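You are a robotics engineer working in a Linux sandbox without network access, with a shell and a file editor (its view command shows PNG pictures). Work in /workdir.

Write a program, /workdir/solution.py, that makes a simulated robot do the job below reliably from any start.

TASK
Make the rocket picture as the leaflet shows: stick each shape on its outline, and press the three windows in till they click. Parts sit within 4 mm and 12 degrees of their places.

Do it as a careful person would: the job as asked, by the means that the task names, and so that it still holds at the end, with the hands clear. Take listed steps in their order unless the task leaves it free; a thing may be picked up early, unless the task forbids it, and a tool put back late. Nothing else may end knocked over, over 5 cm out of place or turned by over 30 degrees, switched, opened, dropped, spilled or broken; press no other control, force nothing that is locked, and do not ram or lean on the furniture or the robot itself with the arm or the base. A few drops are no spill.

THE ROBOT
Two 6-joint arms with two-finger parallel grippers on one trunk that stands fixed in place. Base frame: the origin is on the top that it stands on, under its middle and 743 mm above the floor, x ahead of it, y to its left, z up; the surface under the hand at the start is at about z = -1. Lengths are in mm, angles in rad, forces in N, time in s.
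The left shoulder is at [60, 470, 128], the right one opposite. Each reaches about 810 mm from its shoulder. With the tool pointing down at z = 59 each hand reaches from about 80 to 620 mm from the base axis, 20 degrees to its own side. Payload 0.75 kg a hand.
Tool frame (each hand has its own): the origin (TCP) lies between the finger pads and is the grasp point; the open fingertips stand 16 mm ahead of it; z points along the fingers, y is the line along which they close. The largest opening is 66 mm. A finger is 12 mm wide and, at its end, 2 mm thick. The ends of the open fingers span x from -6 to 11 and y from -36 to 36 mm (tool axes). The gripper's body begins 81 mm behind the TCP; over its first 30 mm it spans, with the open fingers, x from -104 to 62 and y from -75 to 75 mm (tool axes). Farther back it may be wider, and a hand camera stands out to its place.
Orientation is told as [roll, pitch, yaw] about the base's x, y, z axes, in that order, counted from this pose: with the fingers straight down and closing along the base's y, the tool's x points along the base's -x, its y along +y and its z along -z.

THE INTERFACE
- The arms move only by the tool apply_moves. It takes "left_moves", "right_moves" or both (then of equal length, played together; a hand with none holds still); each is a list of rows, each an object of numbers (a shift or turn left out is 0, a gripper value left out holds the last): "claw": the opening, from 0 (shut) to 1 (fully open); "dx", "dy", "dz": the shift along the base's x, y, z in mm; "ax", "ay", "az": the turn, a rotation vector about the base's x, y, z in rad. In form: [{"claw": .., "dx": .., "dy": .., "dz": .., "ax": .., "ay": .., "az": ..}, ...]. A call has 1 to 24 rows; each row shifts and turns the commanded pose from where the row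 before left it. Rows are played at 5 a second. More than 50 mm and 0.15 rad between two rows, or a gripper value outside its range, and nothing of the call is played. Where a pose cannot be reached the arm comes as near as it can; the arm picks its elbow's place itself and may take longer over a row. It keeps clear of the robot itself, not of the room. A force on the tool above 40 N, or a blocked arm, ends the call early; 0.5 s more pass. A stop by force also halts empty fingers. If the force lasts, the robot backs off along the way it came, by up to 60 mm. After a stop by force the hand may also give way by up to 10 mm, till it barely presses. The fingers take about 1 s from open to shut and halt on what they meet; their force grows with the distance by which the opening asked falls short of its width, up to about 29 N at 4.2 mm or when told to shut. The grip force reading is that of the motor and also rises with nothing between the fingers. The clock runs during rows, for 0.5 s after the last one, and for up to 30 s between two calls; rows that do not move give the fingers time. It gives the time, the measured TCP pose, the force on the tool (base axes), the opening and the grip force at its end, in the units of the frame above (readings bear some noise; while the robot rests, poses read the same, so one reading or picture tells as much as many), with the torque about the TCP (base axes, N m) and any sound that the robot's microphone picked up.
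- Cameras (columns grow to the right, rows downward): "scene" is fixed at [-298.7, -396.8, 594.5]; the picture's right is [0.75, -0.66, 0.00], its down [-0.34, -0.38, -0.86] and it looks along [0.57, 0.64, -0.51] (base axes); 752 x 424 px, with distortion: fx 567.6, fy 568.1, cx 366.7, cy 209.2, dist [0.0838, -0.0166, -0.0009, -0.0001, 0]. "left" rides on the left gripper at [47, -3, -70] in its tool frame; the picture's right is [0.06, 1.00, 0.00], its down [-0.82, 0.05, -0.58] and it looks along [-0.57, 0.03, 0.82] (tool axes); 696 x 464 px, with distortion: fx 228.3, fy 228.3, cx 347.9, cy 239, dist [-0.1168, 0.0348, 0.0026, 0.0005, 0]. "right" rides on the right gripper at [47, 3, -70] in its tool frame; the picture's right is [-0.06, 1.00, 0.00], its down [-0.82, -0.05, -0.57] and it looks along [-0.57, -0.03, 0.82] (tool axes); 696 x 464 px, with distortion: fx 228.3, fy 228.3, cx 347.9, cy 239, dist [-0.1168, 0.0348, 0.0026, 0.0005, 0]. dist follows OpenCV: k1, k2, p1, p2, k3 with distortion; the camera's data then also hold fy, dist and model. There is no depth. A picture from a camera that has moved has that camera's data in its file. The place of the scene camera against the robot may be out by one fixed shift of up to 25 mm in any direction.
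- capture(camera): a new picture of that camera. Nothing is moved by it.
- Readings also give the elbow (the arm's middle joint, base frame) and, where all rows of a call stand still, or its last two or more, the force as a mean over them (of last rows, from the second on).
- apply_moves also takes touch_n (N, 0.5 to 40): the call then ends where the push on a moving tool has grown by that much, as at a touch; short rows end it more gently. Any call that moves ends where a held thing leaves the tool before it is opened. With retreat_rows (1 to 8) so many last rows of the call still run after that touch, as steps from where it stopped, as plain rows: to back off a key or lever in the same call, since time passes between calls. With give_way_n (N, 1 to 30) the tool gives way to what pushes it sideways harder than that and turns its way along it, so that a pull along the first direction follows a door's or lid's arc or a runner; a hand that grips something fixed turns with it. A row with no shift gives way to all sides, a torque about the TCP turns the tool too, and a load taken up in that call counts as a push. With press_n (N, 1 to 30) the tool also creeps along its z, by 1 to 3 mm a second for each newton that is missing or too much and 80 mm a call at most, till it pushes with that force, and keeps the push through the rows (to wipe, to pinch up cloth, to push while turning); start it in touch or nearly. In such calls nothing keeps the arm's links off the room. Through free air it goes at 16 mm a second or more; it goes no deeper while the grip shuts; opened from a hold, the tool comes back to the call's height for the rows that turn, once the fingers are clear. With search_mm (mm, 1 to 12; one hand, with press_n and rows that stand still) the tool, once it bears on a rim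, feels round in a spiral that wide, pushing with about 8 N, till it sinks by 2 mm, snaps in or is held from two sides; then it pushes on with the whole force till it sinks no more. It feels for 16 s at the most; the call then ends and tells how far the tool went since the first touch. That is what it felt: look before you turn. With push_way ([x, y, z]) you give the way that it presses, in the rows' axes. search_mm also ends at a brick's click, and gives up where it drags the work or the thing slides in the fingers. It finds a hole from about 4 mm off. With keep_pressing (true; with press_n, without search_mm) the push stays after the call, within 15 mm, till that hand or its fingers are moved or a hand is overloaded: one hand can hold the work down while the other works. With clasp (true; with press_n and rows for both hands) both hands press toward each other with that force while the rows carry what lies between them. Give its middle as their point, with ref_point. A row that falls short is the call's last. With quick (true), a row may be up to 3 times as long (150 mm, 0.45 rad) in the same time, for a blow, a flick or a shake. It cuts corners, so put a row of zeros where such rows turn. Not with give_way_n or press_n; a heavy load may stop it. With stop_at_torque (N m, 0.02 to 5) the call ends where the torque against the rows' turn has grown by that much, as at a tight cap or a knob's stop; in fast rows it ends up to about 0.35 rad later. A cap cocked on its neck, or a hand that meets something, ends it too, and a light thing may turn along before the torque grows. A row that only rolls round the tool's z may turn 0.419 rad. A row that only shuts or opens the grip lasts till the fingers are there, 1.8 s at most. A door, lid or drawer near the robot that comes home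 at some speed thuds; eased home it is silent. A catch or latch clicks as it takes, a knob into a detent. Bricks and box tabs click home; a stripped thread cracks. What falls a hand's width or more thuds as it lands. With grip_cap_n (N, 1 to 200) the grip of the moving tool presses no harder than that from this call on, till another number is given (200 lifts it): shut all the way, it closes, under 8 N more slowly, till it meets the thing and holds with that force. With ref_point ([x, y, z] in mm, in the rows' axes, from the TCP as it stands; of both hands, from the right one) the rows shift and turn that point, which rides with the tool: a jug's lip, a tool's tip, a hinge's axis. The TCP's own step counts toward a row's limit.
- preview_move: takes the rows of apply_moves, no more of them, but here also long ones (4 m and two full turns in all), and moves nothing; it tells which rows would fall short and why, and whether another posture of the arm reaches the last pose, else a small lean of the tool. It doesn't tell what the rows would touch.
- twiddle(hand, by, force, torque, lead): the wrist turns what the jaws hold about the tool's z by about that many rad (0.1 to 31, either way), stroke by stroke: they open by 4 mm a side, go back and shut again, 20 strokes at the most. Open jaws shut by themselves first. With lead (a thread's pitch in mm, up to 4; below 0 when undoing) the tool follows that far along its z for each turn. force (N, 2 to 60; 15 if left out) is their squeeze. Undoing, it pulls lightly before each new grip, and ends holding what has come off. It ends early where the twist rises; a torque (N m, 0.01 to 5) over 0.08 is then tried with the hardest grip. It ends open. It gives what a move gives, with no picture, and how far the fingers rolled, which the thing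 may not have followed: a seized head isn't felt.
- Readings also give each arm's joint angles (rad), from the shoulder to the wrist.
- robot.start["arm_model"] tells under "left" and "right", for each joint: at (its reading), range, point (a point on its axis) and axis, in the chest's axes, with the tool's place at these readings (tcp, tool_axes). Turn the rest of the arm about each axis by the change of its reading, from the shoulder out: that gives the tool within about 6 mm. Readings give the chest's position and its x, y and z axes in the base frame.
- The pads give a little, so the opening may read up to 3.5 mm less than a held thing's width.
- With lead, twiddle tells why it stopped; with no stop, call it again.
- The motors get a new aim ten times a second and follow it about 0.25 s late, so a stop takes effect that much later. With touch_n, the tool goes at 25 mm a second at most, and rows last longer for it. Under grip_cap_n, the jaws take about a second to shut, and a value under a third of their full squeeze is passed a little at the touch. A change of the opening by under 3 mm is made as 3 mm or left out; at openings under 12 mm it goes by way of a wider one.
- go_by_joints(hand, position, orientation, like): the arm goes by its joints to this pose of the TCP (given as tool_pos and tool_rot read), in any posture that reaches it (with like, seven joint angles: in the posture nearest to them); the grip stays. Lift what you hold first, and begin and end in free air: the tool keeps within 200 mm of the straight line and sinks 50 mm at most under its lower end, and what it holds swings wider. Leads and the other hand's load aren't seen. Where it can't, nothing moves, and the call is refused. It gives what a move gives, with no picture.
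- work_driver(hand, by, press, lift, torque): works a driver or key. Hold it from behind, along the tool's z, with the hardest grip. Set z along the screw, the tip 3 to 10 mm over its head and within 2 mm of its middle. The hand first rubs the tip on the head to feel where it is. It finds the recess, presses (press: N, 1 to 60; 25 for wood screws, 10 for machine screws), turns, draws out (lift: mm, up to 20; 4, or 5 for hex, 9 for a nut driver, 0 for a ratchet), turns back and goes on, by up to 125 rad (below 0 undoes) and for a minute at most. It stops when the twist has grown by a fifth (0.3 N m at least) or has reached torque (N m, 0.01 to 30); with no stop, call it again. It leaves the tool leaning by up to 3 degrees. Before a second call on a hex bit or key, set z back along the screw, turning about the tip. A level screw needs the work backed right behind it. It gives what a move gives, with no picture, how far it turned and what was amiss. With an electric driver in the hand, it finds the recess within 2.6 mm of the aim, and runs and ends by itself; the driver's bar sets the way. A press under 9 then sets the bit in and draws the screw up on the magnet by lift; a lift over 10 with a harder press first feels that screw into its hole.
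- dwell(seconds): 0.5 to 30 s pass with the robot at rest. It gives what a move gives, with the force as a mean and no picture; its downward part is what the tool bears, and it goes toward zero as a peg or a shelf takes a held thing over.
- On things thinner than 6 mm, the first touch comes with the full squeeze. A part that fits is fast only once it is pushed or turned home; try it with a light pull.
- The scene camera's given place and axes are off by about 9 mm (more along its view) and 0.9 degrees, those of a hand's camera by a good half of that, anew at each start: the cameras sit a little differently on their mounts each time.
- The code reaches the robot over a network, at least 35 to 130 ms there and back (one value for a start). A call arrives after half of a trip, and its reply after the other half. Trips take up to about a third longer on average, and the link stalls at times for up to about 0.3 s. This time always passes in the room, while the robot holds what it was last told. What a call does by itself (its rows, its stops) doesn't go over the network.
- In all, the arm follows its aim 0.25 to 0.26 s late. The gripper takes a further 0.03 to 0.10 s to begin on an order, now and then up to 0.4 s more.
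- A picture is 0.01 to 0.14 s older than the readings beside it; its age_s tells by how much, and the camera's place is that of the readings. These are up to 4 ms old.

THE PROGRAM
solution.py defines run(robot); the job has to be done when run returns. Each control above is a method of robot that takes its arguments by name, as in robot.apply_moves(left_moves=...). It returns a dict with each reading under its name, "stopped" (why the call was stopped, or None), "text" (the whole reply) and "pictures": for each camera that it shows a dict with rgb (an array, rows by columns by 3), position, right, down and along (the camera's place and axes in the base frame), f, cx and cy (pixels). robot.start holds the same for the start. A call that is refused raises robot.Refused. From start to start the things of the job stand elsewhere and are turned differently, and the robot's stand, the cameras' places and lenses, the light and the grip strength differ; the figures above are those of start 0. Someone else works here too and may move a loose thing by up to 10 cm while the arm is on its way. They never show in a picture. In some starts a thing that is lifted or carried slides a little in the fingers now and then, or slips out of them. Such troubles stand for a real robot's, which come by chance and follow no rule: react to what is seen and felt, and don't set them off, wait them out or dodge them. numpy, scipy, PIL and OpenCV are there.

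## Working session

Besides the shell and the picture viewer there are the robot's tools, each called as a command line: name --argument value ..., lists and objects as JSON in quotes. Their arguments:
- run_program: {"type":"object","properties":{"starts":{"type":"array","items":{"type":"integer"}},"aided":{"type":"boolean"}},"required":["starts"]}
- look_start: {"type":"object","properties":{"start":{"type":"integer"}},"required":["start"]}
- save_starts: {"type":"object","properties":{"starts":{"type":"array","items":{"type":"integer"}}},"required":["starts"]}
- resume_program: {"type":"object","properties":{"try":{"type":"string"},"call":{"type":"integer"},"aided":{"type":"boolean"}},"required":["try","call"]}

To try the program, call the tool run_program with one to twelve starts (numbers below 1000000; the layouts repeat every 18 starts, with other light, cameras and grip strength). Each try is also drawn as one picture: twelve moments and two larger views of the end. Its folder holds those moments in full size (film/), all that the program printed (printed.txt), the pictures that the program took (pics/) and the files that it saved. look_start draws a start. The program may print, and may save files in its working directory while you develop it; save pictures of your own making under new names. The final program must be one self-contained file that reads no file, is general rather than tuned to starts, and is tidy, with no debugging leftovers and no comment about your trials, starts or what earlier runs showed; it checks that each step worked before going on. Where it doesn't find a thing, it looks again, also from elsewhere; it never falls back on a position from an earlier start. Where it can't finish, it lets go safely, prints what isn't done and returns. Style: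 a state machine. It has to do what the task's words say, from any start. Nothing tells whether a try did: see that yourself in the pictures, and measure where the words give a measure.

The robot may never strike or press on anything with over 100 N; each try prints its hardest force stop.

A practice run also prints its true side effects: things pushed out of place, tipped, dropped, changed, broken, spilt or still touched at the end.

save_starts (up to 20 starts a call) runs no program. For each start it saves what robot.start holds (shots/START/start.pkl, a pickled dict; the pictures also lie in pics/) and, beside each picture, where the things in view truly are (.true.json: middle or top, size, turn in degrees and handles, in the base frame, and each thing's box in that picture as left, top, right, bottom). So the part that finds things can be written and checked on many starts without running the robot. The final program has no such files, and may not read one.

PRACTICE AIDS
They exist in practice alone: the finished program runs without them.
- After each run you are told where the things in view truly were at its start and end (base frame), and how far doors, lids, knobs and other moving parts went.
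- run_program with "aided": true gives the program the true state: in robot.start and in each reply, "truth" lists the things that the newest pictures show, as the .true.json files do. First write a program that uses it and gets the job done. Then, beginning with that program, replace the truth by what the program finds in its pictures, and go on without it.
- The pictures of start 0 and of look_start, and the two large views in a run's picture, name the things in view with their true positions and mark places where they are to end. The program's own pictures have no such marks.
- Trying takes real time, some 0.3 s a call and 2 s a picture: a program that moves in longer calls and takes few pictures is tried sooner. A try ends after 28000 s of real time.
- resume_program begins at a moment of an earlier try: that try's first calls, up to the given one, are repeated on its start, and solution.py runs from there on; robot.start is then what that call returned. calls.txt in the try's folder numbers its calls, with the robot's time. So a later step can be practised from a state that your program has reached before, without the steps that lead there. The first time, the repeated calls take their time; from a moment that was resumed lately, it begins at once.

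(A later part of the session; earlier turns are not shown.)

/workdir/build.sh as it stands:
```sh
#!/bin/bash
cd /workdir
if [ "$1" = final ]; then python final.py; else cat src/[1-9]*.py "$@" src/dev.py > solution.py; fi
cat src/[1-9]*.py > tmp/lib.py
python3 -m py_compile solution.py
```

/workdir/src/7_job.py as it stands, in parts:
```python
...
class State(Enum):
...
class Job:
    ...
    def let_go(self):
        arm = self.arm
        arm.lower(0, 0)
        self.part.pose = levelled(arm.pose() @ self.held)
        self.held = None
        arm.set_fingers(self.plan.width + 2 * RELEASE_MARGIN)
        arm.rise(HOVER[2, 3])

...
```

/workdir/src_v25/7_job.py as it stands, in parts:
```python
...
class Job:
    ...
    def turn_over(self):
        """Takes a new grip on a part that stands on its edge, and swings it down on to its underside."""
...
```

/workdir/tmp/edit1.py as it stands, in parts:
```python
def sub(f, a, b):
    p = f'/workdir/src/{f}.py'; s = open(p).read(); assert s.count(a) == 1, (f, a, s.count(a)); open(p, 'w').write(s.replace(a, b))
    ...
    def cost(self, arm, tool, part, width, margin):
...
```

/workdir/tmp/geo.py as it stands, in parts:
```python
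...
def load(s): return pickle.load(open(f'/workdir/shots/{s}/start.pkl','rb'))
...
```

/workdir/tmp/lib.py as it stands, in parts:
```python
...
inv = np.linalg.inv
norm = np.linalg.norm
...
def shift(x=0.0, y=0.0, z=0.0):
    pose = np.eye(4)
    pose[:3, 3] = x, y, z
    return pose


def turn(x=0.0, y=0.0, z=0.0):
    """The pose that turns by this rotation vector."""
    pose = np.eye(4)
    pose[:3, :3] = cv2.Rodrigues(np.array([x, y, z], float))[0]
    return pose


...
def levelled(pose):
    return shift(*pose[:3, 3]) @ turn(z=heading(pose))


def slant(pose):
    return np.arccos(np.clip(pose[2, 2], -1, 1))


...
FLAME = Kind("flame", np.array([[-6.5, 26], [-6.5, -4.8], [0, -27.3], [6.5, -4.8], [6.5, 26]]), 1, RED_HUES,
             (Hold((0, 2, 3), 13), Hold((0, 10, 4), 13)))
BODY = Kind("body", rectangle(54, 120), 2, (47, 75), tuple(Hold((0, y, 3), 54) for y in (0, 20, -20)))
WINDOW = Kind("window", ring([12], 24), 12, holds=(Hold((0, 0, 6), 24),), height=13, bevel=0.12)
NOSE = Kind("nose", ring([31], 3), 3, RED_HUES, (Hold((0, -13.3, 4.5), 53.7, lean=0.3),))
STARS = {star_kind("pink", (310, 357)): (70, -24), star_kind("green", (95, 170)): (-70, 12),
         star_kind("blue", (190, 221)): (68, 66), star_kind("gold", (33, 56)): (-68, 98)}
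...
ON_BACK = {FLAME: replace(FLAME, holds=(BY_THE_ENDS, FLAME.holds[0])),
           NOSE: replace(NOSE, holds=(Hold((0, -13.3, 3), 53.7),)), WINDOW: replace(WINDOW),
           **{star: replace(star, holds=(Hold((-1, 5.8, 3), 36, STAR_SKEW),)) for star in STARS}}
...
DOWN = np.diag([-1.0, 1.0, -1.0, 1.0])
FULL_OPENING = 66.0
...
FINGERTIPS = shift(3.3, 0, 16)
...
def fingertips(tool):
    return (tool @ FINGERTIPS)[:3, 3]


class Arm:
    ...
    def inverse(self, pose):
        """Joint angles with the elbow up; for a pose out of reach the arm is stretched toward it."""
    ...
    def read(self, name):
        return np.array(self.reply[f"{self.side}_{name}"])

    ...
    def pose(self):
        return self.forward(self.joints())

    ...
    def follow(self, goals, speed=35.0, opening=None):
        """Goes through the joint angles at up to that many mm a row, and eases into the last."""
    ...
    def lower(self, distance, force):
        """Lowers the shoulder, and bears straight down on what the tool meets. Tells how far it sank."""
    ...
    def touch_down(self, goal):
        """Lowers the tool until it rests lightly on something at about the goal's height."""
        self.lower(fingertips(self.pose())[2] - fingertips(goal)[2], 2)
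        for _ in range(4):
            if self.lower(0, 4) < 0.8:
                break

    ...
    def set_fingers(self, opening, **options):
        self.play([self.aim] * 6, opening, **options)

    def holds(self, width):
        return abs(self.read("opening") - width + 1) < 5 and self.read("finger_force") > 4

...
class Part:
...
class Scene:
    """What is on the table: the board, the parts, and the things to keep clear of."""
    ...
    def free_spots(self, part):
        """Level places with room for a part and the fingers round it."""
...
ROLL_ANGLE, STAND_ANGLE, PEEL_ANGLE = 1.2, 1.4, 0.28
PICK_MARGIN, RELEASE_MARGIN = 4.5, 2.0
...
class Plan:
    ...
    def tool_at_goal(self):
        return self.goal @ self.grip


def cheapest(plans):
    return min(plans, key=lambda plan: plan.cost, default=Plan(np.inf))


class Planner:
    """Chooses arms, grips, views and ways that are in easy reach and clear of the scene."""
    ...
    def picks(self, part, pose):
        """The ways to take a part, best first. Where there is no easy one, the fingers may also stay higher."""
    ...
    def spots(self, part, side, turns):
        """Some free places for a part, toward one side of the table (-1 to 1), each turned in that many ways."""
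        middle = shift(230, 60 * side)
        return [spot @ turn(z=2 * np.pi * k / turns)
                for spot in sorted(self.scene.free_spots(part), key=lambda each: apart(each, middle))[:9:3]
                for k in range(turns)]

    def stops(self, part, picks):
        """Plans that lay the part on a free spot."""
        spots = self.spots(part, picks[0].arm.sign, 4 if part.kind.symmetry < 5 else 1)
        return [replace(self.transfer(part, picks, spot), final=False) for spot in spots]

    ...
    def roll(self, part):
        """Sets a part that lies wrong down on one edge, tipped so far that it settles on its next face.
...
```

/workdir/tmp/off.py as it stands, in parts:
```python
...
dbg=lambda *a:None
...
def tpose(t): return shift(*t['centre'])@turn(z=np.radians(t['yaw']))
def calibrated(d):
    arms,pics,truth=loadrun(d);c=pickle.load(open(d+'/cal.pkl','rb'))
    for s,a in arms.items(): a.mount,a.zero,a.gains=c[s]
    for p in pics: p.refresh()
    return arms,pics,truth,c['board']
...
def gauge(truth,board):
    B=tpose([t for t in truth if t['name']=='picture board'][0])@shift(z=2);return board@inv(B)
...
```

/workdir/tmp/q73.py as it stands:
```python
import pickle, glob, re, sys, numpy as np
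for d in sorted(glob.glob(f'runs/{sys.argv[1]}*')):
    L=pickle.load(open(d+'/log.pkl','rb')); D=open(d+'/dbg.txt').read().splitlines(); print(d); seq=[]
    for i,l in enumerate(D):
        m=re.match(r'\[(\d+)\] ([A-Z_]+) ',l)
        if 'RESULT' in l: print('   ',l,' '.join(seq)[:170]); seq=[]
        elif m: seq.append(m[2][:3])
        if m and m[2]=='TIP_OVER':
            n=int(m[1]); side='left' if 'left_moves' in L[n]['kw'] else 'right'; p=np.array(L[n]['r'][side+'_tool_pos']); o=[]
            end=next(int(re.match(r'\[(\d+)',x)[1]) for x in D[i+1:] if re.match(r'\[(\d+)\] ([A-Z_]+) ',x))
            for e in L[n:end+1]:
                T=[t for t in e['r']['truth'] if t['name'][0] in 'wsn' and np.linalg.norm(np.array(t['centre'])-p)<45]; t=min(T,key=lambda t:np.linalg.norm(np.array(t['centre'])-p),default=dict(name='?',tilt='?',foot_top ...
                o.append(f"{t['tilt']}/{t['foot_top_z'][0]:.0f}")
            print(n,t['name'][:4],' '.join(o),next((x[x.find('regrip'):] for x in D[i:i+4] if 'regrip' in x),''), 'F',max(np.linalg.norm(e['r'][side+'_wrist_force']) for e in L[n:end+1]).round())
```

```bash
cd /workdir && diff src_v24/3_vision.py src/3_vision.py; sed -n '/^def shows_glue/,$p' src/3_vision.py
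```

```text
140c140
<     flat, ways = along_polygon(kind.outline, 2, {BODY: 5, WINDOW: 0}.get(kind, 1.5))
---
>     flat, ways = along_polygon(kind.outline, 2, {BODY: 5, WINDOW: 0}.get(kind.upright, 1.5))
403c403
<     spread = np.array(spread) * [1, 1, 1, 1, 1, 1e-3 if kind is WINDOW else 1]
---
>     spread = np.array(spread) * [1, 1, 1, 1, 1, 1e-3 if kind.upright is WINDOW else 1]
432a433,440
> def shows_colour(picture, kind, pose):
>     """Whether a part's top has its colour, which tells the part from its printed outline or its empty hole."""
>     spots = carry(pose, lifted(0.6 * along_polygon(kind.outline, 6)[0], kind.height))
>     rgb, shown = sample(picture.rgb, picture.project(spots)[None]), picture.shows(spots)
>     right = ~coloured(rgb, BODY.hues) if kind is WINDOW else coloured(rgb, kind.hues, 0.2)
>     return 2 * right[0, shown].sum() > shown.sum()
> 
> 
443,445c451,454
< def flame_lie(picture, guess, flat):
<     """Tells which way up a flame lies, from its fit as a flat one. Gives its kind and its fit as that."""
<     on_side = fit_guess(picture, FLAME_ON_SIDE, guess) if flat.share < 0.85 else flat
---
> def fit_lie(picture, kind, guess):
>     """Tells which way up a part lies, as far as that can be seen. Gives its kind and its fit as that."""
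>     flat = fit_guess(picture, kind, guess)
>     on_side = fit_guess(picture, FLAME_ON_SIDE, guess) if kind is FLAME and flat.share < 0.85 else flat
448c457
<     return (FLAME_ON_BACK if shows_glue(picture, FLAME, flat.pose) else FLAME), flat
---
>     return (ON_BACK[kind] if shows_glue(picture, kind, flat.pose) else kind), flat
463,465c472
<             lie, fit = kind, fit_guess(picture, kind, guess)
<             if kind is FLAME:
<                 lie, fit = flame_lie(picture, guess, fit)
---
>             lie, fit = fit_lie(picture, kind, guess)
def shows_glue(picture, kind, pose):
    """Whether a small shape lies on its back, so that it has a pale dot of glue in its middle."""
    spots = carry(pose, lifted(np.vstack([[0, 0], 0.7 * kind.outline]), kind.height))
    spots = spots[np.r_[True, norm(kind.outline, axis=1) > 15] & picture.shows(spots) & picture.shows(spots[:1])]
    if kind in (BODY, WINDOW) or len(spots) < 3:
        return False
    _, saturation, value = cv2.cvtColor(sample(picture.rgb, picture.project(spots)[None]), cv2.COLOR_RGB2HSV)[0].T
    return saturation[0] < 0.45 * np.median(saturation[1:]) and value[0] > 0.6 * np.median(value[1:])


def fit_lie(picture, kind, guess):
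    """Tells which way up a part lies, as far as that can be seen. Gives its kind and its fit as that."""
    flat = fit_guess(picture, kind, guess)
    on_side = fit_guess(picture, FLAME_ON_SIDE, guess) if kind is FLAME and flat.share < 0.85 else flat
    if on_side.merit() > flat.merit() + 0.15:
        return FLAME_ON_SIDE, on_side
    return (ON_BACK[kind] if shows_glue(picture, kind, flat.pose) else kind), flat


def find_parts(picture, grid, z, kinds, known):
    """The parts that lie at about this height on the grid, besides the known ones, each as its kind, pose and score.

    Parts of one colour run together in a picture, so those that are known or found are blacked out.
    """
    eye, found = picture.camera[:3, 3], []
    pixels = picture.project(grid.points)
    shown = picture.shows(grid.points) & (norm(grid.points[..., :2] - eye[:2], axis=2) < 1.5 * (eye[2] - z))
    for kind in sorted(kinds, key=lambda each: -each.area) + [FLAME] * (FLAME in kinds):
        rest = picture.without([each[:2] for each in known + found if kind.looks_like(each[0])])
        plan = sample(rest.rgb, pixels), shown
        for guess, score in disc_guesses(grid, plan, z) if kind is WINDOW else shape_guesses(rest, kind, grid, plan, z):
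            lie, fit = fit_lie(picture, kind, guess)
            new = all(apart(fit.pose, each[1]) > 8 for each in known + found if each[0].upright is kind)
            if new and fit.share > 0.6:
                found.append((lie, fit.pose, score * fit.share))
    return found
```

```bash
cd /workdir && cp -r src src_v26 && cd tmp && cat > ed80.py <<'EOF'
from edit1 import sub
sub('6_plan', '''        if kind.upright is not FLAME:
            for plan in plans:
                plan.cost += self.cost(plan.arm, self.toppling(plan.tool_at_goal())[-2], part, FULL_OPENING, 0)
        return cheapest(plans) if cheapest(plans).cost < np.inf else cheapest(self.stops(part, picks))

    def toppling(self, tool):
        """Poses that swing a leaning hand to behind the part that it has stood up, and a last one that tips it over."""
        way, angle = np.r_[-tool[:2, 2] / norm(tool[:2, 2]), 0.2], -STAND_ANGLE * np.sign(tool[2, 0])
        behind = [0, 0, self.scene.floor + 17 - fingertips(tool)[2]] - 20 * way
        poses = [shift(*behind * share) @ tool @ FINGERTIPS @ turn(y=angle * share) @ inv(FINGERTIPS)
                 for share in np.linspace(0, 1, 8)]
        return poses + [shift(*38 * way) @ poses[-1]]
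''', '''        for plan in plans:
            arm, tool = plan.arm, plan.tool_at_goal()
            if kind.upright is WINDOW:
                plan.cost += self.cost(arm, self.regripping(tool)[-1], part, plan.width, PICK_MARGIN)
            elif kind.upright is not FLAME:
                *_, behind, beyond = self.toppling(tool)
                plan.cost += self.cost(arm, behind, part, 0, FULL_OPENING / 2) + self.cost(arm, beyond, part, 0, 12)
        return cheapest(plans) if cheapest(plans).cost < np.inf else cheapest(self.stops(part, picks))

    def regripping(self, tool):
        """Poses that swing a leaning hand round the part that it has stood up, and a little deeper."""
        poses = [swung(tool, share) @ shift(z=5 * share) for share in np.linspace(0, 1, 8)]
        return [shift(z=max(self.scene.floor + 5.5 - fingertips(pose)[2], 0)) @ pose for pose in poses]

    def toppling(self, tool):
        """Poses that swing a leaning hand to behind the part that it has stood up, and a last one that tips it over."""
        way = np.r_[-tool[:2, 2] / norm(tool[:2, 2]), 0.2]
        behind = [0, 0, self.scene.floor + 17 - fingertips(tool)[2]] - 20 * way
        poses = [shift(*behind * share) @ swung(tool, share) for share in np.linspace(0, 1, 8)]
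        return poses + [shift(*38 * way) @ poses[-1]]
''')
sub('6_plan', '''def shortage(margin''', '''def swung(tool, share):
    """The pose of a leaning hand, turned about its fingertips by that share of the way to leaning the other way."""
    return tool @ FINGERTIPS @ turn(y=-share * STAND_ANGLE * np.sign(tool[2, 0])) @ inv(FINGERTIPS)


def shortage(margin''')
sub('7_job', '''    TIP_OVER = auto()
''', '''    TURN_OVER = auto()
    TIP_OVER = auto()
''')
sub('7_job', '''            return State.TIP_OVER
''', '''            return State.TURN_OVER if self.part.kind.upright is WINDOW else State.TIP_OVER
''')
sub('7_job', '''    def tip_over(self):
        """Lets go of a part that stands on its edge,''', '''    def turn_over(self):
        """Takes a new grip on a window that stands on its rim, and swings it down on to its underside."""
        arm, part = self.arm, self.part
        arm.lower(0, 0)
        swing = self.planner.regripping(arm.pose())
        arm.set_fingers(self.plan.width + 2 * PICK_MARGIN)
        arm.follow([arm.inverse(tool) for tool in swing])
        arm.set_fingers(0)
        dbg("  regrip", arm.read("opening"), arm.read("finger_force"), fingertips(arm.pose()) - fingertips(swing[-1]))
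        if arm.holds(self.plan.width):
            arm.follow([arm.inverse(shift(z=3) @ tool) for tool in swing[::-1]])
            arm.touch_down(shift(z=self.scene.floor + 7 - fingertips(swing[0])[2]) @ swing[0])
            part.kind = WINDOW
        self.let_go()
        part.pose[2, 3] = self.scene.floor
        return State.LOOK_ROUND

    def tip_over(self):
        """Lets go of a shape that stands on its edge,''')
EOF
python ed80.py && cd .. && sed -i "s/m\[2\]=='TIP_OVER'/m[2] in('TIP_OVER','TURN_OVER')/" tmp/q73.py && ./build.sh tmp/e40.py && sed -n 385,412p src_v25/7_job.py; cat tmp/q72.py; cat tmp/off.py; ls runs | tail -40
```

```text
            return State.TURN_OVER
        self.let_go()
        self.part.pose[2, 3] = self.scene.ground(self.part.pose, self.part)
        return self.after_laying if self.part.kind in KINDS else State.LOOK_ROUND

    def turn_over(self):
        """Takes a new grip on a part that stands on its edge, and swings it down on to its underside."""
        arm, part = self.arm, self.part
        arm.lower(0, 0)
        swing = self.planner.swing(arm.pose())
        arm.set_fingers(self.plan.width + 2 * PICK_MARGIN)
        arm.follow([arm.inverse(tool) for tool in swing])
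        arm.set_fingers(0)
        dbg("  regrip", arm.read("opening"), arm.read("finger_force"), fingertips(arm.pose()) - fingertips(swing[-1]))
        if arm.holds(self.plan.width):
            arm.follow([arm.inverse(shift(z=3) @ tool) for tool in swing[::-1]])
            arm.touch_down(shift(z=self.scene.floor + 7 - fingertips(swing[0])[2]) @ swing[0])
            part.kind = part.kind.upright
        self.let_go()
        part.pose[2, 3] = self.scene.floor
        return State.LOOK_ROUND

    def stick(self):
        """Sets a shape on its outline and presses it on."""
        arm, tool = self.arm, self.plan.goal @ inv(self.held)
        self.after_laying = State.SEARCH
        arm.descend(shift(z=4.5) @ tool, 3)
        arm.line_up(tool, 0.7)
# offline: turn-over plans, and the flame by the mast
import off; off.NMAX=60
from off import *
for d in ('runs/045_start106','runs/045_start109'):
    arms,pics,truth,board=calibrated(d);A=list(arms.values());sc=Scene(board,pics[:14],A);pl=Planner(sc,A)
    for a in A: a.picture=[p for p in pics if p.arm is a][0]
    sc.take_stock(pics[:14],[FLAME]*4+[BODY,NOSE,*STARS]+[WINDOW]*3)
    for p in sc.loose:
        if p.kind is BODY: continue
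        k=p.kind;p.kind=ON_BACK[k];t=time.time();r=pl.roll(p);p.kind=k
        print(k.name,p.pose[:2,3].round(),round(r.cost,1),r.arm and (r.arm.side,r.goal[:3,3].round(),round(slant(r.goal),2),round(slant(r.tool_at_source()@DOWN),2),round(slant(r.tool_at_goal()@DOWN),2)),round(time.time()-t,1))
p=min(sc.loose,key=lambda p:apart(p.pose,shift(62,94)));p.pose=gauge(truth,board)@shift(-7,89,0)@turn(z=np.radians(103))
print([(round(x.cost,1),x.arm.side) for x in pl.picks(p,p.pose)[:8]])
import sys,glob,pickle,time;sys.path.insert(0,'/workdir/tmp')
exec(compile(''.join(open(f).read() for f in sorted(glob.glob('/workdir/src/[1-9]*.py'))),'/workdir/tmp/lib.py','exec'))
dbg=lambda *a:None
np.set_printoptions(precision=2,suppress=True,linewidth=200)
class Fake:
    def __init__(s,start): s.start=start
NMAX=10**6
def loadlog(d):
    log=pickle.load(open(d+"/log.pkl","rb"))[:NMAX]
    for l in log:
        if 'png' in l:
            for p in l['r']['pictures'].values(): p['rgb']=cv2.imdecode(l['png'],1);p['n']=l['n']
    return log
def loadrun(d):
    log=loadlog(d);rb=Fake(log[0]['r']);arms={s:Arm(rb,s) for s in('left','right')};pics=[];truth={}
    for l in log:
        for t in l['r'].get('truth',[]): truth[(t['name'],round(t['centre'][0]/4),round(t['centre'][1]/4))]=t
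        if 'left_tool_pos' in l['r']:
            for a in arms.values(): a.reply=l['r']
        if l['call']=='capture' and l['kw']['camera']!='scene':
            c=l['kw']['camera'];pics.append(Picture(l['r']['pictures'][c],arms[c]))
    return arms,pics,list(truth.values())
def tpose(t): return shift(*t['centre'])@turn(z=np.radians(t['yaw']))
def calibrated(d):
    arms,pics,truth=loadrun(d);c=pickle.load(open(d+'/cal.pkl','rb'))
    for s,a in arms.items(): a.mount,a.zero,a.gains=c[s]
    for p in pics: p.refresh()
    return arms,pics,truth,c['board']
SURV=sorted(glob.glob('/workdir/runs/00[78]_*'))
def montage(ims,c,f='/workdir/tmp/a.png'):
    H=max(i.shape[0] for i in ims);W=max(i.shape[1] for i in ims)
    ims=[np.pad(np.clip(i,0,255).astype(np.uint8),((0,H-i.shape[0]),(0,W-i.shape[1]),(0,0))) for i in ims]
    while len(ims)%c: ims.append(0*ims[0])
    cv2.imwrite(f,np.vstack([np.hstack(ims[i:i+c]) for i in range(0,len(ims),c)])[:,:,::-1])
def gauge(truth,board):
    B=tpose([t for t in truth if t['name']=='picture board'][0])@shift(z=2);return board@inv(B)
def jointlog(d):
    """per apply_moves call: n, side, joints before, aims (joint space per row), joints after, wrench"""
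    log=pickle.load(open(d+'/log.pkl','rb'));rb=Fake(log[0]['r']);arms={s:Arm(rb,s) for s in('left','right')};out=[]
    for l in log[1:]:
        if l['call']=='go_by_joints': a=arms[l['kw']['hand']];a.aim=a.reading()
        if l['call']=='apply_moves':
            s='left' if 'left_moves' in l['kw'] else 'right';a=arms[s];q0=a.inverse(a.reading());A=[]
            for r in l['kw'][s+'_moves']: a.aim=stepped(a.aim,np.array([r.get(k,0) for k in ROW_KEYS]));A.append(a.inverse(a.aim))
            a.reply=l['r'];out.append((l['n'],a,q0,np.array(A),a.inverse(a.reading()),np.r_[a.read('wrist_force'),a.read('ft_torque')*1000],a.read('joint angles')[[0,1,3,4,5,6]]))
        if 'left_tool_pos' in l['r']:
            for a in arms.values(): a.reply=l['r']
    return out
Picture.n=property(lambda s:s.data['n'])
def somepics(d,ns):
    """calibrated pictures of these calls only, the log, and the gauge"""
    log=pickle.load(open(d+'/log.pkl','rb'));c=pickle.load(open(d+'/cal.pkl','rb'));rb=Fake(log[0]['r']);arms={s:Arm(rb,s) for s in('left','right')};pics={}
    for s,a in arms.items(): a.mount,a.zero,a.gains=c[s]
    for l in log:
        if 'left_tool_pos' in l['r']:
            for a in arms.values(): a.reply=l['r']
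        if l['n'] in ns and 'png' in l:
            s=l['kw']['camera'];p=dict(l['r']['pictures'][s],rgb=cv2.imdecode(l['png'],1),n=l['n']);pics[l['n']]=Picture(p,arms[s])
    T=[t for l in log[:30] for t in l['r'].get('truth',[])]
    return pics,log,(gauge(T,c['board']) if T else c['board'])
def overlay(p,rows,z=2,reach=2):
    im=cv2.resize(p.rgb.clip(0,255).astype(np.uint8),None,fx=z,fy=z,interpolation=cv2.INTER_CUBIC);rows=rows[p.shows(rows[:,:3])];f,s,n=find_marks(p,rows,reach);px=p.project(rows[:,:3])
    for a,ok in zip(px,f&(abs(((s-px)*n).sum(1))<1)): cv2.circle(im,tuple(((a+.5)*z-.5).round().astype(int)),1,(0,255,0) if ok else (255,0,255),-1)
    return im
def filepics(d,count=14,ref='/workdir/runs/026_start26'):
    import json
    start=pickle.load(open(ref+'/log.pkl','rb'))[0]['r'];c=pickle.load(open(d+'/cal.pkl','rb'))
    arms={s:Arm(Fake(start),s) for s in('left','right')};pics=[]
    for s,a in arms.items(): a.mount,a.zero,a.gains=c[s]
    for f in sorted(glob.glob(d+'/pics/*t.png'))[2:2+count]:
        p=json.load(open(f[:-3]+'json'));p['rgb']=cv2.imread(f)[:,:,::-1];p['n']=int(f.split('/')[-1][:3]);pics.append(Picture(p,arms[f.split('_')[-1][:-4]]))
    return arms,pics,c['board']
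def sceneview(sc,pics):
    g=table_grid(sc.floor,2.5);P=[p.from_above(g) for p in pics];im=np.nanmedian([np.where(s[...,None],r,np.nan) for r,s in P],0);im=np.nan_to_num(im).clip(0,255).astype(np.uint8)
    for poly,col in [(sc.mat,(0,255,0))]+[(b[0],(255,0,0)) for b in sc.blocks]: cv2.polylines(im,[((poly-g.low)/g.cell).astype(np.int32)],True,col,1)
    return im.transpose(1,0,2)[::-1,::-1]
def stepped(pose, step):
    moved = turn(*step[3:]) @ pose
    moved[:3, 3] = pose[:3, 3] + step[:3]
    return moved
040_start55
040_start56
040_start57
040_start58
040_start59
041_start60
041_start61
041_start62
041_start63
041_start64
041_start65
042_start66
042_start67
042_start70
042_start71
043_start100
043_start101
043_start102
043_start103
043_start104
043_start105
044_start106
044_start107
044_start108
044_start109
044_start110
044_start111
045_start106
045_start109
046_start106
047_start109
048_start109
049_start109
050_start106
051_start106
052_start1020
052_start1021
053_start1022
053_start1023
053_start1024
```

```bash
cd /workdir/tmp && cat > ed81.py <<'EOF'
from edit1 import sub
sub('6_plan', '''                *_, behind, beyond = self.toppling(tool)
                plan.cost += self.cost(arm, behind, part, 0, FULL_OPENING / 2) + self.cost(arm, beyond, part, 0, 12)
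''', '''                plan.cost += self.cost(arm, shift(z=-8) @ self.toppling(tool)[-2], part, 0, FULL_OPENING / 2)
''')
EOF
python ed81.py && cd .. && ./build.sh tmp/e40.py && timeout 500 python tmp/q72.py; grep -n "placed" runs/044_start107/dbg.txt | head -30
```

```text
flame [302. 278.] 7.9 ('left', array([310., -80.,   3.]), np.float64(1.2), np.float64(0.4), np.float64(0.8)) 1.2
flame [193. 276.] 7.9 ('left', array([310., -80.,   3.]), np.float64(1.2), np.float64(0.4), np.float64(0.8)) 1.2
flame [ 43. 126.] 1.6 ('left', array([140., 200.,  -3.]), np.float64(0.0), np.float64(0.2), np.float64(0.2)) 2.2
flame [ 99. -98.] 13.6 ('right', array([300., -70.,   3.]), np.float64(1.2), np.float64(0.4), np.float64(0.8)) 1.8
nose [ 376. -104.] 24.2 ('right', array([ 302., -102.,   12.]), np.float64(1.4), np.float64(0.6), np.float64(0.8)) 2.4
pink star [131. 284.] 9.7 ('left', array([258., 218.,  12.]), np.float64(1.4), np.float64(0.4), np.float64(1.0)) 3.2
green star [ 243. -138.] 9.6 ('right', array([286., -80.,  12.]), np.float64(1.4), np.float64(0.4), np.float64(1.0)) 3.8
blue star [196. 181.] 17.6 ('left', array([102.,  78.,  10.]), np.float64(1.4), np.float64(0.6), np.float64(0.8)) 4.0
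gold star [ 345. -195.] 9.6 ('right', array([286., -80.,  12.]), np.float64(1.4), np.float64(0.4), np.float64(1.0)) 3.2
window [ 398. -277.] 16.9 ('right', array([300., -80.,   8.]), np.float64(1.4), np.float64(0.6), np.float64(0.8)) 4.4
window [ 484. -172.] 16.6 ('right', array([300., -80.,   8.]), np.float64(1.4), np.float64(0.6), np.float64(0.8)) 4.1
window [81.  9.] 17.4 ('left', array([134.,  86.,   7.]), np.float64(1.4), np.float64(0.6), np.float64(0.8)) 4.2
flame [ 328. -160.] 8.5 ('right', array([167., -93.,   5.]), np.float64(1.2), np.float64(0.4), np.float64(0.8)) 1.5
flame [475. 177.] 9.1 ('left', array([147.,  93.,   5.]), np.float64(1.2), np.float64(0.4), np.float64(0.8)) 1.3
flame [ 304. -319.] 21.9 ('right', array([113., -73.,   5.]), np.float64(1.2), np.float64(0.4), np.float64(0.8)) 1.4
flame [64. 92.] 5.5 ('left', array([180., 100.,  -1.]), np.float64(0.0), np.float64(0.2), np.float64(0.2)) 1.5
nose [ 439. -243.] 0.6 ('right', array([ 160., -140.,   -1.]), np.float64(0.0), np.float64(0.0), np.float64(0.0)) 2.6
pink star [353. 147.] 17.1 ('left', array([218., 138.,  14.]), np.float64(1.4), np.float64(0.6), np.float64(0.8)) 3.6
green star [ 382. -159.] 17.3 ('right', array([122., -98.,  14.]), np.float64(1.4), np.float64(0.6), np.float64(0.8)) 3.5
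blue star [146.  35.] 18.0 ('left', array([174., 120.,  14.]), np.float64(1.4), np.float64(0.6), np.float64(0.8)) 5.1
gold star [ 291. -237.] 17.3 ('right', array([122., -98.,  14.]), np.float64(1.4), np.float64(0.6), np.float64(0.8)) 3.4
window [ 439. -166.] 16.6 ('right', array([ 220., -120.,   12.]), np.float64(1.4), np.float64(0.6), np.float64(0.8)) 4.0
window [ 238. -154.] 17.1 ('right', array([194., -86.,  11.]), np.float64(1.4), np.float64(0.6), np.float64(0.8)) 5.0
window [160. -30.] 17.6 ('left', array([194.,  46.,  11.]), np.float64(1.4), np.float64(0.6), np.float64(0.8)) 6.2
[(np.float64(17.2), 'left'), (np.float64(18.5), 'left'), (np.float64(19.5), 'left'), (np.float64(20.2), 'left'), (np.float64(22.8), 'left'), (np.float64(22.9), 'left'), (np.float64(23.6), 'left'), (np.float64(24.3), 'left')]grep: runs/044_start107/dbg.txt: No such file or directory
```

run_program --starts '[1025,1026,1027]' --aided true

```text
start 1025: the program ran to its end; ended at 1309 s after 526 calls; force stops 0; side effects: none; picture: runs/054_start1025/film.png
truly, at the start (base frame, mm): picture board middle [336.0, 72.0, -3.0], turned -86.0 degrees; rocket body middle [307.0, 287.0, 0.0], turned 16.0 degrees; nose cone middle [454.0, -116.0, 0.0], turned 123.0 degrees; flame shape middle [179.0, 279.0, 0.0], turned -173.0 degrees; flame shape middle [396.0, 411.0, -1.0], turned 2.0 degrees; flame shape middle [289.0, -152.0, 0.0], turned 39.0 degrees; flame shape middle [128.0, -184.0, -1.0], turned 165.0 degrees; star shape middle [372.0, -89.0, 0.0], turned 163.0 degrees; star shape middle [312.0, 430.0, -1.0], turned -51.0 degrees; star shape middle [326.0, -237.0, 0.0], turned 31.0 degrees; star shape middle [205.0, 430.0, -1.0], turned 0.0 degrees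; window disc middle [93.0, 57.0, 0.0], turned 123.0 degrees; window disc middle [134.0, 129.0, 0.0], turned -134.0 degrees; window disc middle [415.0, -198.0, 2.0], turned -21.0 degrees; leaflet middle [606.0, 94.0, 126.0], turned -86.0 degrees; letter tile middle [273.0, -337.0, 21.0], turned -86.0 degrees
truly, at the end (base frame, mm): picture board middle [336.0, 72.0, -3.0], turned -86.0 degrees; rocket body middle [307.0, 287.0, 0.0], turned 16.0 degrees; nose cone middle [148.0, 65.0, -1.0], turned 59.0 degrees; flame shape middle [179.0, 279.0, 0.0], turned -173.0 degrees; flame shape middle [396.0, 411.0, -1.0], turned 2.0 degrees; flame shape middle [289.0, -152.0, 0.0], turned 39.0 degrees; flame shape middle [128.0, -184.0, -1.0], turned 165.0 degrees; star shape middle [210.0, -121.0, 0.0], turned 161.0 degrees; star shape middle [161.0, -112.0, -1.0], turned 158.0 degrees; star shape middle [310.0, -79.0, 0.0], turned 17.0 degrees; star shape middle [241.0, -161.0, 0.0], turned -19.0 degrees; window disc middle [264.0, -62.0, 2.0], turned 9.0 degrees; window disc middle [217.0, -81.0, 2.0], turned 66.0 degrees; window disc middle [176.0, -57.0, 0.0], turned -125.0 degrees; letter tile middle [367.0, -454.0, 21.0], turned -86.0 degrees; letter tile middle [283.0, -460.0, 21.0], turned -86.0 degrees
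wi0:1t/None wi1:1t/0 wi0:1t/175 wi1:1t/0 wi0:1t/180 wi1:1t/0 go0:1t/180 go1:1t/0 bl0:1t/180 bl1:1t/0 gr0:1t/180 gr1:1t/0 pi0:1t/180 pi1:1t/0 no0:4t/0 no1:1t/0
JUDGE 0/13 r217.6/78!! n267.2/25!! f187.0/60!! f337.2/115!! f180.9/98!! f246.4/136!! s160.2/31!! s190.8/28!! s81.5/31!! s180.3/5!! w138.5/5!! w175.2/5!! w181.7/3!!

start 1026: the program ran to its end; ended at 1334 s after 527 calls; force stops 0; side effects: none; picture: runs/054_start1026/film.png
truly, at the start (base frame, mm): picture board middle [360.0, 184.0, 2.0], turned -94.0 degrees; rocket body middle [367.0, 362.0, 5.0], turned -60.0 degrees; nose cone middle [455.0, -9.0, 5.0], turned -115.0 degrees; flame shape middle [189.0, 193.0, 4.0], turned 14.0 degrees; flame shape middle [266.0, 408.0, 5.0], turned -37.0 degrees; flame shape middle [193.0, -18.0, 5.0], turned 127.0 degrees; flame shape middle [90.0, 27.0, 4.0], turned -136.0 degrees; star shape middle [335.0, -48.0, 5.0], turned 81.0 degrees; star shape middle [458.0, 561.0, 4.0], turned -80.0 degrees; star shape middle [82.0, 127.0, 4.0], turned 25.0 degrees; star shape middle [486.0, 411.0, 5.0], turned 127.0 degrees; window disc middle [394.0, -105.0, 7.0], turned 16.0 degrees; window disc middle [339.0, -164.0, 5.0], turned 89.0 degrees; window disc middle [315.0, 45.0, 7.0], turned 25.0 degrees; letter tile middle [237.0, -211.0, 26.0], turned -94.0 degrees; letter tile middle [322.0, -217.0, 26.0], turned -94.0 degrees
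truly, at the end (base frame, mm): picture board middle [360.0, 184.0, 2.0], turned -94.0 degrees; rocket body middle [367.0, 362.0, 5.0], turned -60.0 degrees; nose cone middle [165.0, 24.0, 4.0], turned 119.0 degrees; flame shape middle [189.0, 193.0, 4.0], turned 14.0 degrees; flame shape middle [192.0, -17.0, 5.0], turned 128.0 degrees; flame shape middle [90.0, 27.0, 4.0], turned -136.0 degrees; star shape middle [255.0, -80.0, 5.0], turned 161.0 degrees; star shape middle [175.0, 120.0, 4.0], turned 53.0 degrees; star shape middle [294.0, 19.0, 5.0], turned 90.0 degrees; star shape middle [161.0, -76.0, 4.0], turned 134.0 degrees; window disc middle [248.0, 34.0, 7.0], turned 14.0 degrees; window disc middle [230.0, 15.0, 7.0], turned 108.0 degrees; window disc middle [213.0, 53.0, 7.0], turned -12.0 degrees; letter tile middle [313.0, -341.0, 26.0], turned -94.0 degrees; letter stand middle [303.0, -554.0, 38.0], turned -94.0 degrees; letter tile middle [400.0, -316.0, 26.0], turned -94.0 degrees
wi0:1t/None wi1:1t/0 wi0:1t/180 wi1:1t/0 wi0:1t/180 wi1:1t/0 go0:1t/None go1:1t/0 bl0:1t/180 bl1:1t/0 gr0:1t/180 gr1:1t/0 pi0:1t/180 pi1:1t/0 no0:1t/None no1:4t/180
JUDGE 0/13 r178.6/34!! n312.1/27!! f87.2/99!! f178.7/84!! f186.2/165!! f222.1/69!! s208.3/33!! s154.8/3!! s103.1/32!! s254.6/12!! w172.8/5!! w198.2/5!! w177.3/5!!

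start 1027: the program ran to its end; ended at 1351 s after 556 calls; force stops 0; side effects: none; picture: runs/054_start1027/film.png
truly, at the start (base frame, mm): picture board middle [356.0, 1.0, -3.0], turned -96.0 degrees; rocket body middle [248.0, 293.0, 0.0], turned -125.0 degrees; nose cone middle [428.0, -254.0, 0.0], turned 138.0 degrees; flame shape middle [473.0, 174.0, 0.0], turned -13.0 degrees; flame shape middle [62.0, 94.0, -1.0], turned 102.0 degrees; flame shape middle [299.0, -323.0, 0.0], turned 14.0 degrees; flame shape middle [324.0, -162.0, 0.0], turned 160.0 degrees; star shape middle [289.0, -240.0, 0.0], turned -92.0 degrees; star shape middle [146.0, 37.0, -1.0], turned -26.0 degrees; star shape middle [379.0, -166.0, 0.0], turned -139.0 degrees; star shape middle [350.0, 145.0, 0.0], turned 84.0 degrees; window disc middle [234.0, -158.0, 2.0], turned -167.0 degrees; window disc middle [155.0, -30.0, 0.0], turned -83.0 degrees; window disc middle [435.0, -168.0, 2.0], turned -27.0 degrees; letter tile middle [301.0, -398.0, 21.0], turned -96.0 degrees; leaflet middle [624.0, -44.0, 127.0], turned -94.0 degrees
truly, at the end (base frame, mm): picture board middle [356.0, 1.0, -3.0], turned -96.0 degrees; rocket body middle [248.0, 293.0, 0.0], turned -125.0 degrees; nose cone middle [215.0, -174.0, 0.0], turned -30.0 degrees; flame shape middle [473.0, 174.0, 0.0], turned -13.0 degrees; flame shape middle [62.0, 94.0, -1.0], turned 102.0 degrees; flame shape middle [299.0, -323.0, 0.0], turned 14.0 degrees; flame shape middle [324.0, -162.0, 0.0], turned 160.0 degrees; star shape middle [158.0, 95.0, -1.0], turned 117.0 degrees; star shape middle [135.0, -76.0, -1.0], turned 63.0 degrees; star shape middle [179.0, -40.0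, -1.0], turned -63.0 degrees; star shape middle [149.0, -129.0, -1.0], turned -31.0 degrees; window disc middle [180.0, -96.0, 0.0], turned 146.0 degrees; window disc middle [207.0, -124.0, 2.0], turned -54.0 degrees; window disc middle [275.0, -116.0, 2.0], turned -90.0 degrees; letter tile middle [294.0, -460.0, 21.0], turned -96.0 degrees; letter tile middle [301.0, -398.0, 21.0], turned -96.0 degrees
Stopped in LAY_DOWN: stopped in row 7 (right hand): the held thing left the tool; the commanded pose is now the measured one
Stopped in LIFT: stopped in row 9 (right hand): the held thing left the tool; the commanded pose is now the measured one
wi0:1t/180 wi1:1t/0 wi0:1t/180 wi1:2t/0 wi0:1t/180 wi1:1t/0 go0:1t/180 go1:1t/0 bl0:1t/180 bl1:1t/0 gr0:4t/0 gr1:1t/0 pi0:2t/180 pi1:1t/0 no0:2t/None no1:1t/0
JUDGE 0/13 r315.0/29!! n287.6/54!! f230.8/110!! f221.0/135!! f293.9/83!! f142.1/131!! s217.3/3!! s188.5/15!! s149.6/33!! s188.1/7!! w177.2/3!! w175.0/5!! w130.6/5!!
```

```bash
cd /workdir && cp final_a.py solution.py && python tmp/q73.py 054 | grep -B4 -E "RESULT.*(:[2-4]t)" | cut -c1-260; grep -n -B45 "RESULT no0" runs/054_start1025/dbg.txt | grep -E "plan|seen|[A-Z]{4}" | tail -30
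```

```text
391 star 79/-13 79/-13 90/-13 90/-13 90/-13 180/-6 180/-6 regrip [ 0.54  0.89 -1.56] F 7.0
    [401] RESULT pi0:1t/180 INS PIC LIF CAR LAY TIP LOO CHO
418 star 100/-11 100/-11 90/-12 90/-12 90/-12 0/-5 0/-5 regrip [-1.01 -0.66 -1.75] F 6.0
    [428] RESULT pi1:1t/0 INS PIC LIF CAR LAY TIP LOO CHO
    [516] RESULT no0:4t/0 INS PIC LIF CAR LAY LOO CHO INS PIC LIF CAR LAY LOO CHO INS PIC LIF CAR LAY LOO CHO INS PIC LIF CAR LAY LOO CHO
--
408 star 98/-1 98/-1 90/-1 90/-1 90/-1 0/-1 0/-1 regrip [0.04 0.55 1.6 ] F 7.0
    [417] RESULT pi1:1t/0 INS PIC LIF CAR LAY TIP LOO CHO
434 ? 80/-20 80/-20 90/-23 90/-23 90/-23 ?/0 ?/0 regrip [-0.27 -0.15  0.36] F 6.0
    [443] RESULT no0:1t/None INS PIC LIF CAR LAY TIP LOO CHO
    [525] RESULT no1:4t/180 INS PIC LIF CAR LAY LOO CHO INS PIC LIF CAR LAY LOO CHO INS PIC LIF CAR LAY LOO CHO INS PIC LIF CAR LAY LOO CHO
--
    [92] RESULT wi1:1t/0 INS PIC LIF CAR LAY TUR LOO CHO
107 wind 80/-11 86/-11 90/-11 90/-10 90/-11 170/4 169/-4 169/-6 169/-7 169/-7 180/-6 180/-6 regrip 22.8 19.8 [ 0.57 -0.67 -0.03] F 8.0
    [122] RESULT wi0:1t/180 INS PIC LIF CAR LAY TUR LOO CHO
148 wind 94/-9 90/-8 90/-9 90/-8 90/-8 10/2 11/-6 11/-6 11/-6 0/-6 0/-6 regrip 22.8 21.7 [ 0.23 -0.95  0.19] F 9.0
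    [161] RESULT wi1:2t/0 INS CHO INS PIC LIF CAR LAY TUR LOO CHO
--
285 star 83/-13 83/-13 90/-13 90/-13 90/-13 180/-6 180/-6 regrip [0.74 0.42 3.5 ] F 7.0
    [294] RESULT bl0:1t/180 INS PIC LIF CAR LAY TIP LOO CHO
310 star 98/-13 98/-13 90/-13 90/-13 90/-13 0/-6 0/-6 regrip [ 1.62  1.04 -0.06] F 9.0
    [319] RESULT bl1:1t/0 INS PIC LIF CAR LAY TIP LOO CHO
    [409] RESULT gr0:4t/0 INS PIC LIF CAR LAY REC PUT LAY LOO CHO INS PIC LIF CAR LAY LOO CHO INS PIC LIF CAR LAY LOO CHO INS PIC LIF CAR LAY LOO CHO
    [416] RESULT gr1:1t/0 INS CHO
455 star 80/-16 80/-16 90/-17 90/-17 90/-17 180/-6 180/-6 regrip [-0.48  0.7   0.89] F 4.0
    [464] RESULT pi0:2t/180 INS PIC LIF CAR LAY LOO CHO INS PIC LIF CAR LAY TIP LOO CHO
480 ? 100/-13 100/-12 90/-13 90/-13 90/-13 ?/0 ?/0 regrip [0.64 0.02 0.31] F 5.0
    [490] RESULT pi1:1t/0 INS PIC LIF CAR LAY TIP LOO CHO
520 ? 80/-27 80/-26 ?/0 ?/0 ?/0 ?/0 ?/0 regrip [0.2  1.69 0.9 ] F 6.0
    [529] RESULT no0:2t/None INS PIC LIF REC FIN LOO CHO INS PIC LIF CAR LAY TIP LOO CHO
598-[493]   seen window [-0.23  2.79  0.08  0.2   0.01 -0.  ] 0.79
599-[493]   seen blue star [-0.74  3.54  1.59  0.02 -0.07  0.18] 0.73
600-[493]   seen gold star [-1.22  6.05  2.24 -0.24 -0.3   0.68] 0.81
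601-[493]   seen flame [ -1.88  12.35   1.16   0.03  -0.25 177.67] 0.9
602-[493] CHOOSE flame
603-[494]   plan 0.18994054432717028
604-[494] INSPECT flame
606-[498]   seen blue star [-0.08 -1.55  0.66 -0.26  0.08  0.29] 0.68
607-[498]   seen window [ 0.22 -2.    0.71 -0.01 -0.09 -0.  ] 0.53
608-[498]   seen window [-0.3  -2.33  0.37 -0.31 -0.07  0.  ] 0.9
609-[498]   seen flame [-1.4  -2.15  0.48 -0.22  0.19  0.54] 0.7
610-[498]   seen nose BACK [-0.57 -2.56 -2.03 -0.14  0.31  0.03] 0.97
611-[498]   seen gold star [-0.6  -2.6   0.34 -0.17  0.08 -0.69] 0.74
612-[498]   seen window [ 1.29 -5.   -1.55  0.02  0.06  0.  ] 0.88
614-[500]   seen nose BACK [ 0.91  0.43  0.35  0.    0.18 -0.03] 0.97
615-[500]   seen window [ 0.89 -1.59 -3.92  0.1  -0.04 -0.  ] 0.76
616-[500]   seen window [ 1.45 -1.32 -1.69 -0.1  -0.1  -0.  ] 0.84
617-[500]   seen blue star [ 0.07 -2.12 -2.18 -0.22  0.06 -0.37] 0.72
618-[500]   seen gold star [ 1.4  -3.06 -2.3  -0.05 -0.09  0.81] 0.66
620-[500] PICK flame
624-[504] LIFT flame
625-[505] CARRY flame
628-[507] LAY_DOWN flame
633-[513] LOOK_ROUND flame
635-[515]   seen window [-0.64  0.88  0.8  -0.22 -0.23  0.  ] 0.83
636-[515]   seen nose BACK [-1.12  0.26 -0.67 -0.02 -0.01 -0.51] 0.94
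637-[515]   seen window [-1.17  0.95  1.23  0.02 -0.03  0.  ] 0.75
638-[515]   seen window [-1.03  1.53  2.85 -0.12 -0.06 -0.  ] 0.79
639-[515] CHOOSE flame
640:[516] RESULT no0:4t/0
```

```bash
cd /workdir && cat > tmp/q80.py <<'EOF'
import off; off.NMAX=40
from off import *
for d,kind in (('runs/054_start1025',NOSE),('runs/054_start1026',NOSE),('runs/054_start1027',list(STARS)[1])):
    arms,pics,truth,board=calibrated(d);A=list(arms.values());sc=Scene(board,pics[:14],A);pl=Planner(sc,A)
    for a in A: a.picture=[p for p in pics if p.arm is a][0]
    G=gauge(truth,board);E=pickle.load(open(d+'/end.pkl','rb'))
    K={'r':BODY,'n':NOSE,'f':FLAME,'s':list(STARS)[1],'w':WINDOW}
    sc.loose=[]
    for t in E:
        if t['name'][0] in K:
            p=levelled(G@tpose(t));p[2,3]=sc.floor;sc.loose.append(Part(K[t['name'][0]],p@shift(y=-7.75*(t['name'][0]=='n'))))
    for p in sc.loose:
        if p.kind is not kind: continue
        p.kind=ON_BACK[kind];picks=pl.picks(p,p.pose)
        print(d,p.pose[:2,3],[(x.arm.side[0],round(float(slant(x.grip@DOWN)),1),round(float(x.cost))) for x in picks if x.cost<np.inf and slant(x.grip@DOWN)>.3])
        print(' spots',len(sc.free_spots(p)),[s[:2,3].tolist() for s in pl.spots(p,picks[0].arm.sign,1)],[s[:2,3].tolist() for s in pl.spots(p,-picks[0].arm.sign,1)])
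        r=pl.roll(p);print(' roll',r.cost,slant(r.goal));p.kind=kind
EOF
timeout 500 python tmp/q80.py
```

```text
runs/054_start1025 [158.13  59.6 ] [('l', 0.4, 4), ('r', 0.4, 4), ('r', 0.4, 5), ('l', 0.4, 5), ('l', 0.4, 7), ('r', 0.4, 8), ('l', 0.4, 8), ('r', 0.4, 9), ('l', 0.6, 12), ('l', 0.6, 12), ('r', 0.6, 13), ('r', 0.6, 13), ('l', 0.6, 14), ('r', 0.6, 14), ('l', 0.6, 16), ('r', 0.6, 20)]
 spots 120 [[160.0, 0.0], [140.0, 0.0], [120.0, -20.0]] [[160.0, 60.0], [160.0, 20.0], [140.0, 80.0]]
 roll 0.018659338383849276 0.0
runs/054_start1026 [171.88  28.14] [('l', 0.4, 4), ('r', 0.4, 5), ('l', 0.4, 5), ('r', 0.4, 5), ('l', 0.4, 7), ('r', 0.4, 7), ('r', 0.4, 7), ('l', 0.4, 8), ('r', 0.6, 12), ('l', 0.6, 12), ('l', 0.6, 12), ('l', 0.6, 13), ('l', 0.6, 16), ('r', 0.6, 16), ('r', 0.6, 19)]
 spots 101 [[140.0, 60.0], [320.0, -40.0], [120.0, 160.0]] [[320.0, -60.0], [180.0, -140.0], [340.0, -60.0]]
 roll 24.97305968701939 1.4
runs/054_start1027 [160.03  97.95] [('l', 0.4, 4), ('r', 0.4, 5), ('l', 0.4, 5), ('r', 0.4, 5), ('r', 0.4, 5), ('r', 0.4, 5), ('l', 0.4, 5), ('l', 0.4, 5), ('r', 0.6, 11), ('r', 0.6, 12), ('l', 0.6, 12), ('l', 0.6, 12), ('l', 0.6, 12), ('r', 0.6, 13), ('l', 0.6, 14), ('r', 0.6, 14)]
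 spots 241 [[180.0, 60.0], [180.0, 80.0], [200.0, 120.0]] [[180.0, 20.0], [140.0, 0.0], [120.0, -20.0]]
 roll 17.244687338488298 1.4
runs/054_start1027 [136.98 -73.04] [('r', 0.4, 4), ('l', 0.4, 4), ('r', 0.4, 5), ('l', 0.4, 5), ('r', 0.4, 6), ('r', 0.4, 6), ('l', 0.4, 6), ('l', 0.4, 6), ('l', 0.6, 12), ('r', 0.6, 12), ('l', 0.6, 12), ('r', 0.6, 12), ('r', 0.6, 12), ('l', 0.6, 13), ('r', 0.6, 14), ('l', 0.6, 14)]
 spots 228 [[180.0, 40.0], [160.0, 20.0], [140.0, 20.0]] [[140.0, -60.0], [260.0, -160.0], [120.0, -60.0]]
 roll 0.05058429213951854 3.332000937312528e-08
runs/054_start1027 [180.99 -37.05] [('r', 0.4, 4), ('l', 0.4, 4), ('r', 0.4, 5), ('l', 0.4, 5), ('l', 0.4, 5), ('r', 0.4, 5), ('l', 0.4, 5), ('r', 0.4, 6), ('l', 0.6, 12), ('r', 0.6, 12), ('l', 0.6, 12), ('r', 0.6, 12), ('r', 0.6, 12), ('l', 0.6, 13), ('r', 0.6, 14), ('l', 0.6, 14)]
 spots 229 [[180.0, 40.0], [180.0, 0.0], [140.0, 40.0]] [[180.0, -40.0], [160.0, -20.0], [140.0, -20.0]]
 roll 0.04876500339019879 0.0
runs/054_start1027 [ 150.97 -126.05] [('r', 0.4, 4), ('l', 0.4, 5), ('r', 0.4, 5), ('l', 0.4, 5), ('l', 0.4, 5), ('r', 0.4, 6), ('r', 0.4, 6), ('l', 0.4, 6), ('l', 0.6, 11), ('l', 0.6, 12), ('r', 0.6, 12), ('r', 0.6, 12), ('r', 0.6, 12), ('l', 0.6, 13), ('r', 0.6, 14), ('l', 0.6, 14)]
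 spots 230 [[180.0, 20.0], [160.0, 20.0], [180.0, 40.0]] [[180.0, 40.0], [160.0, 20.0], [140.0, 20.0]]
 roll 0.01637306288850104 0.0
```

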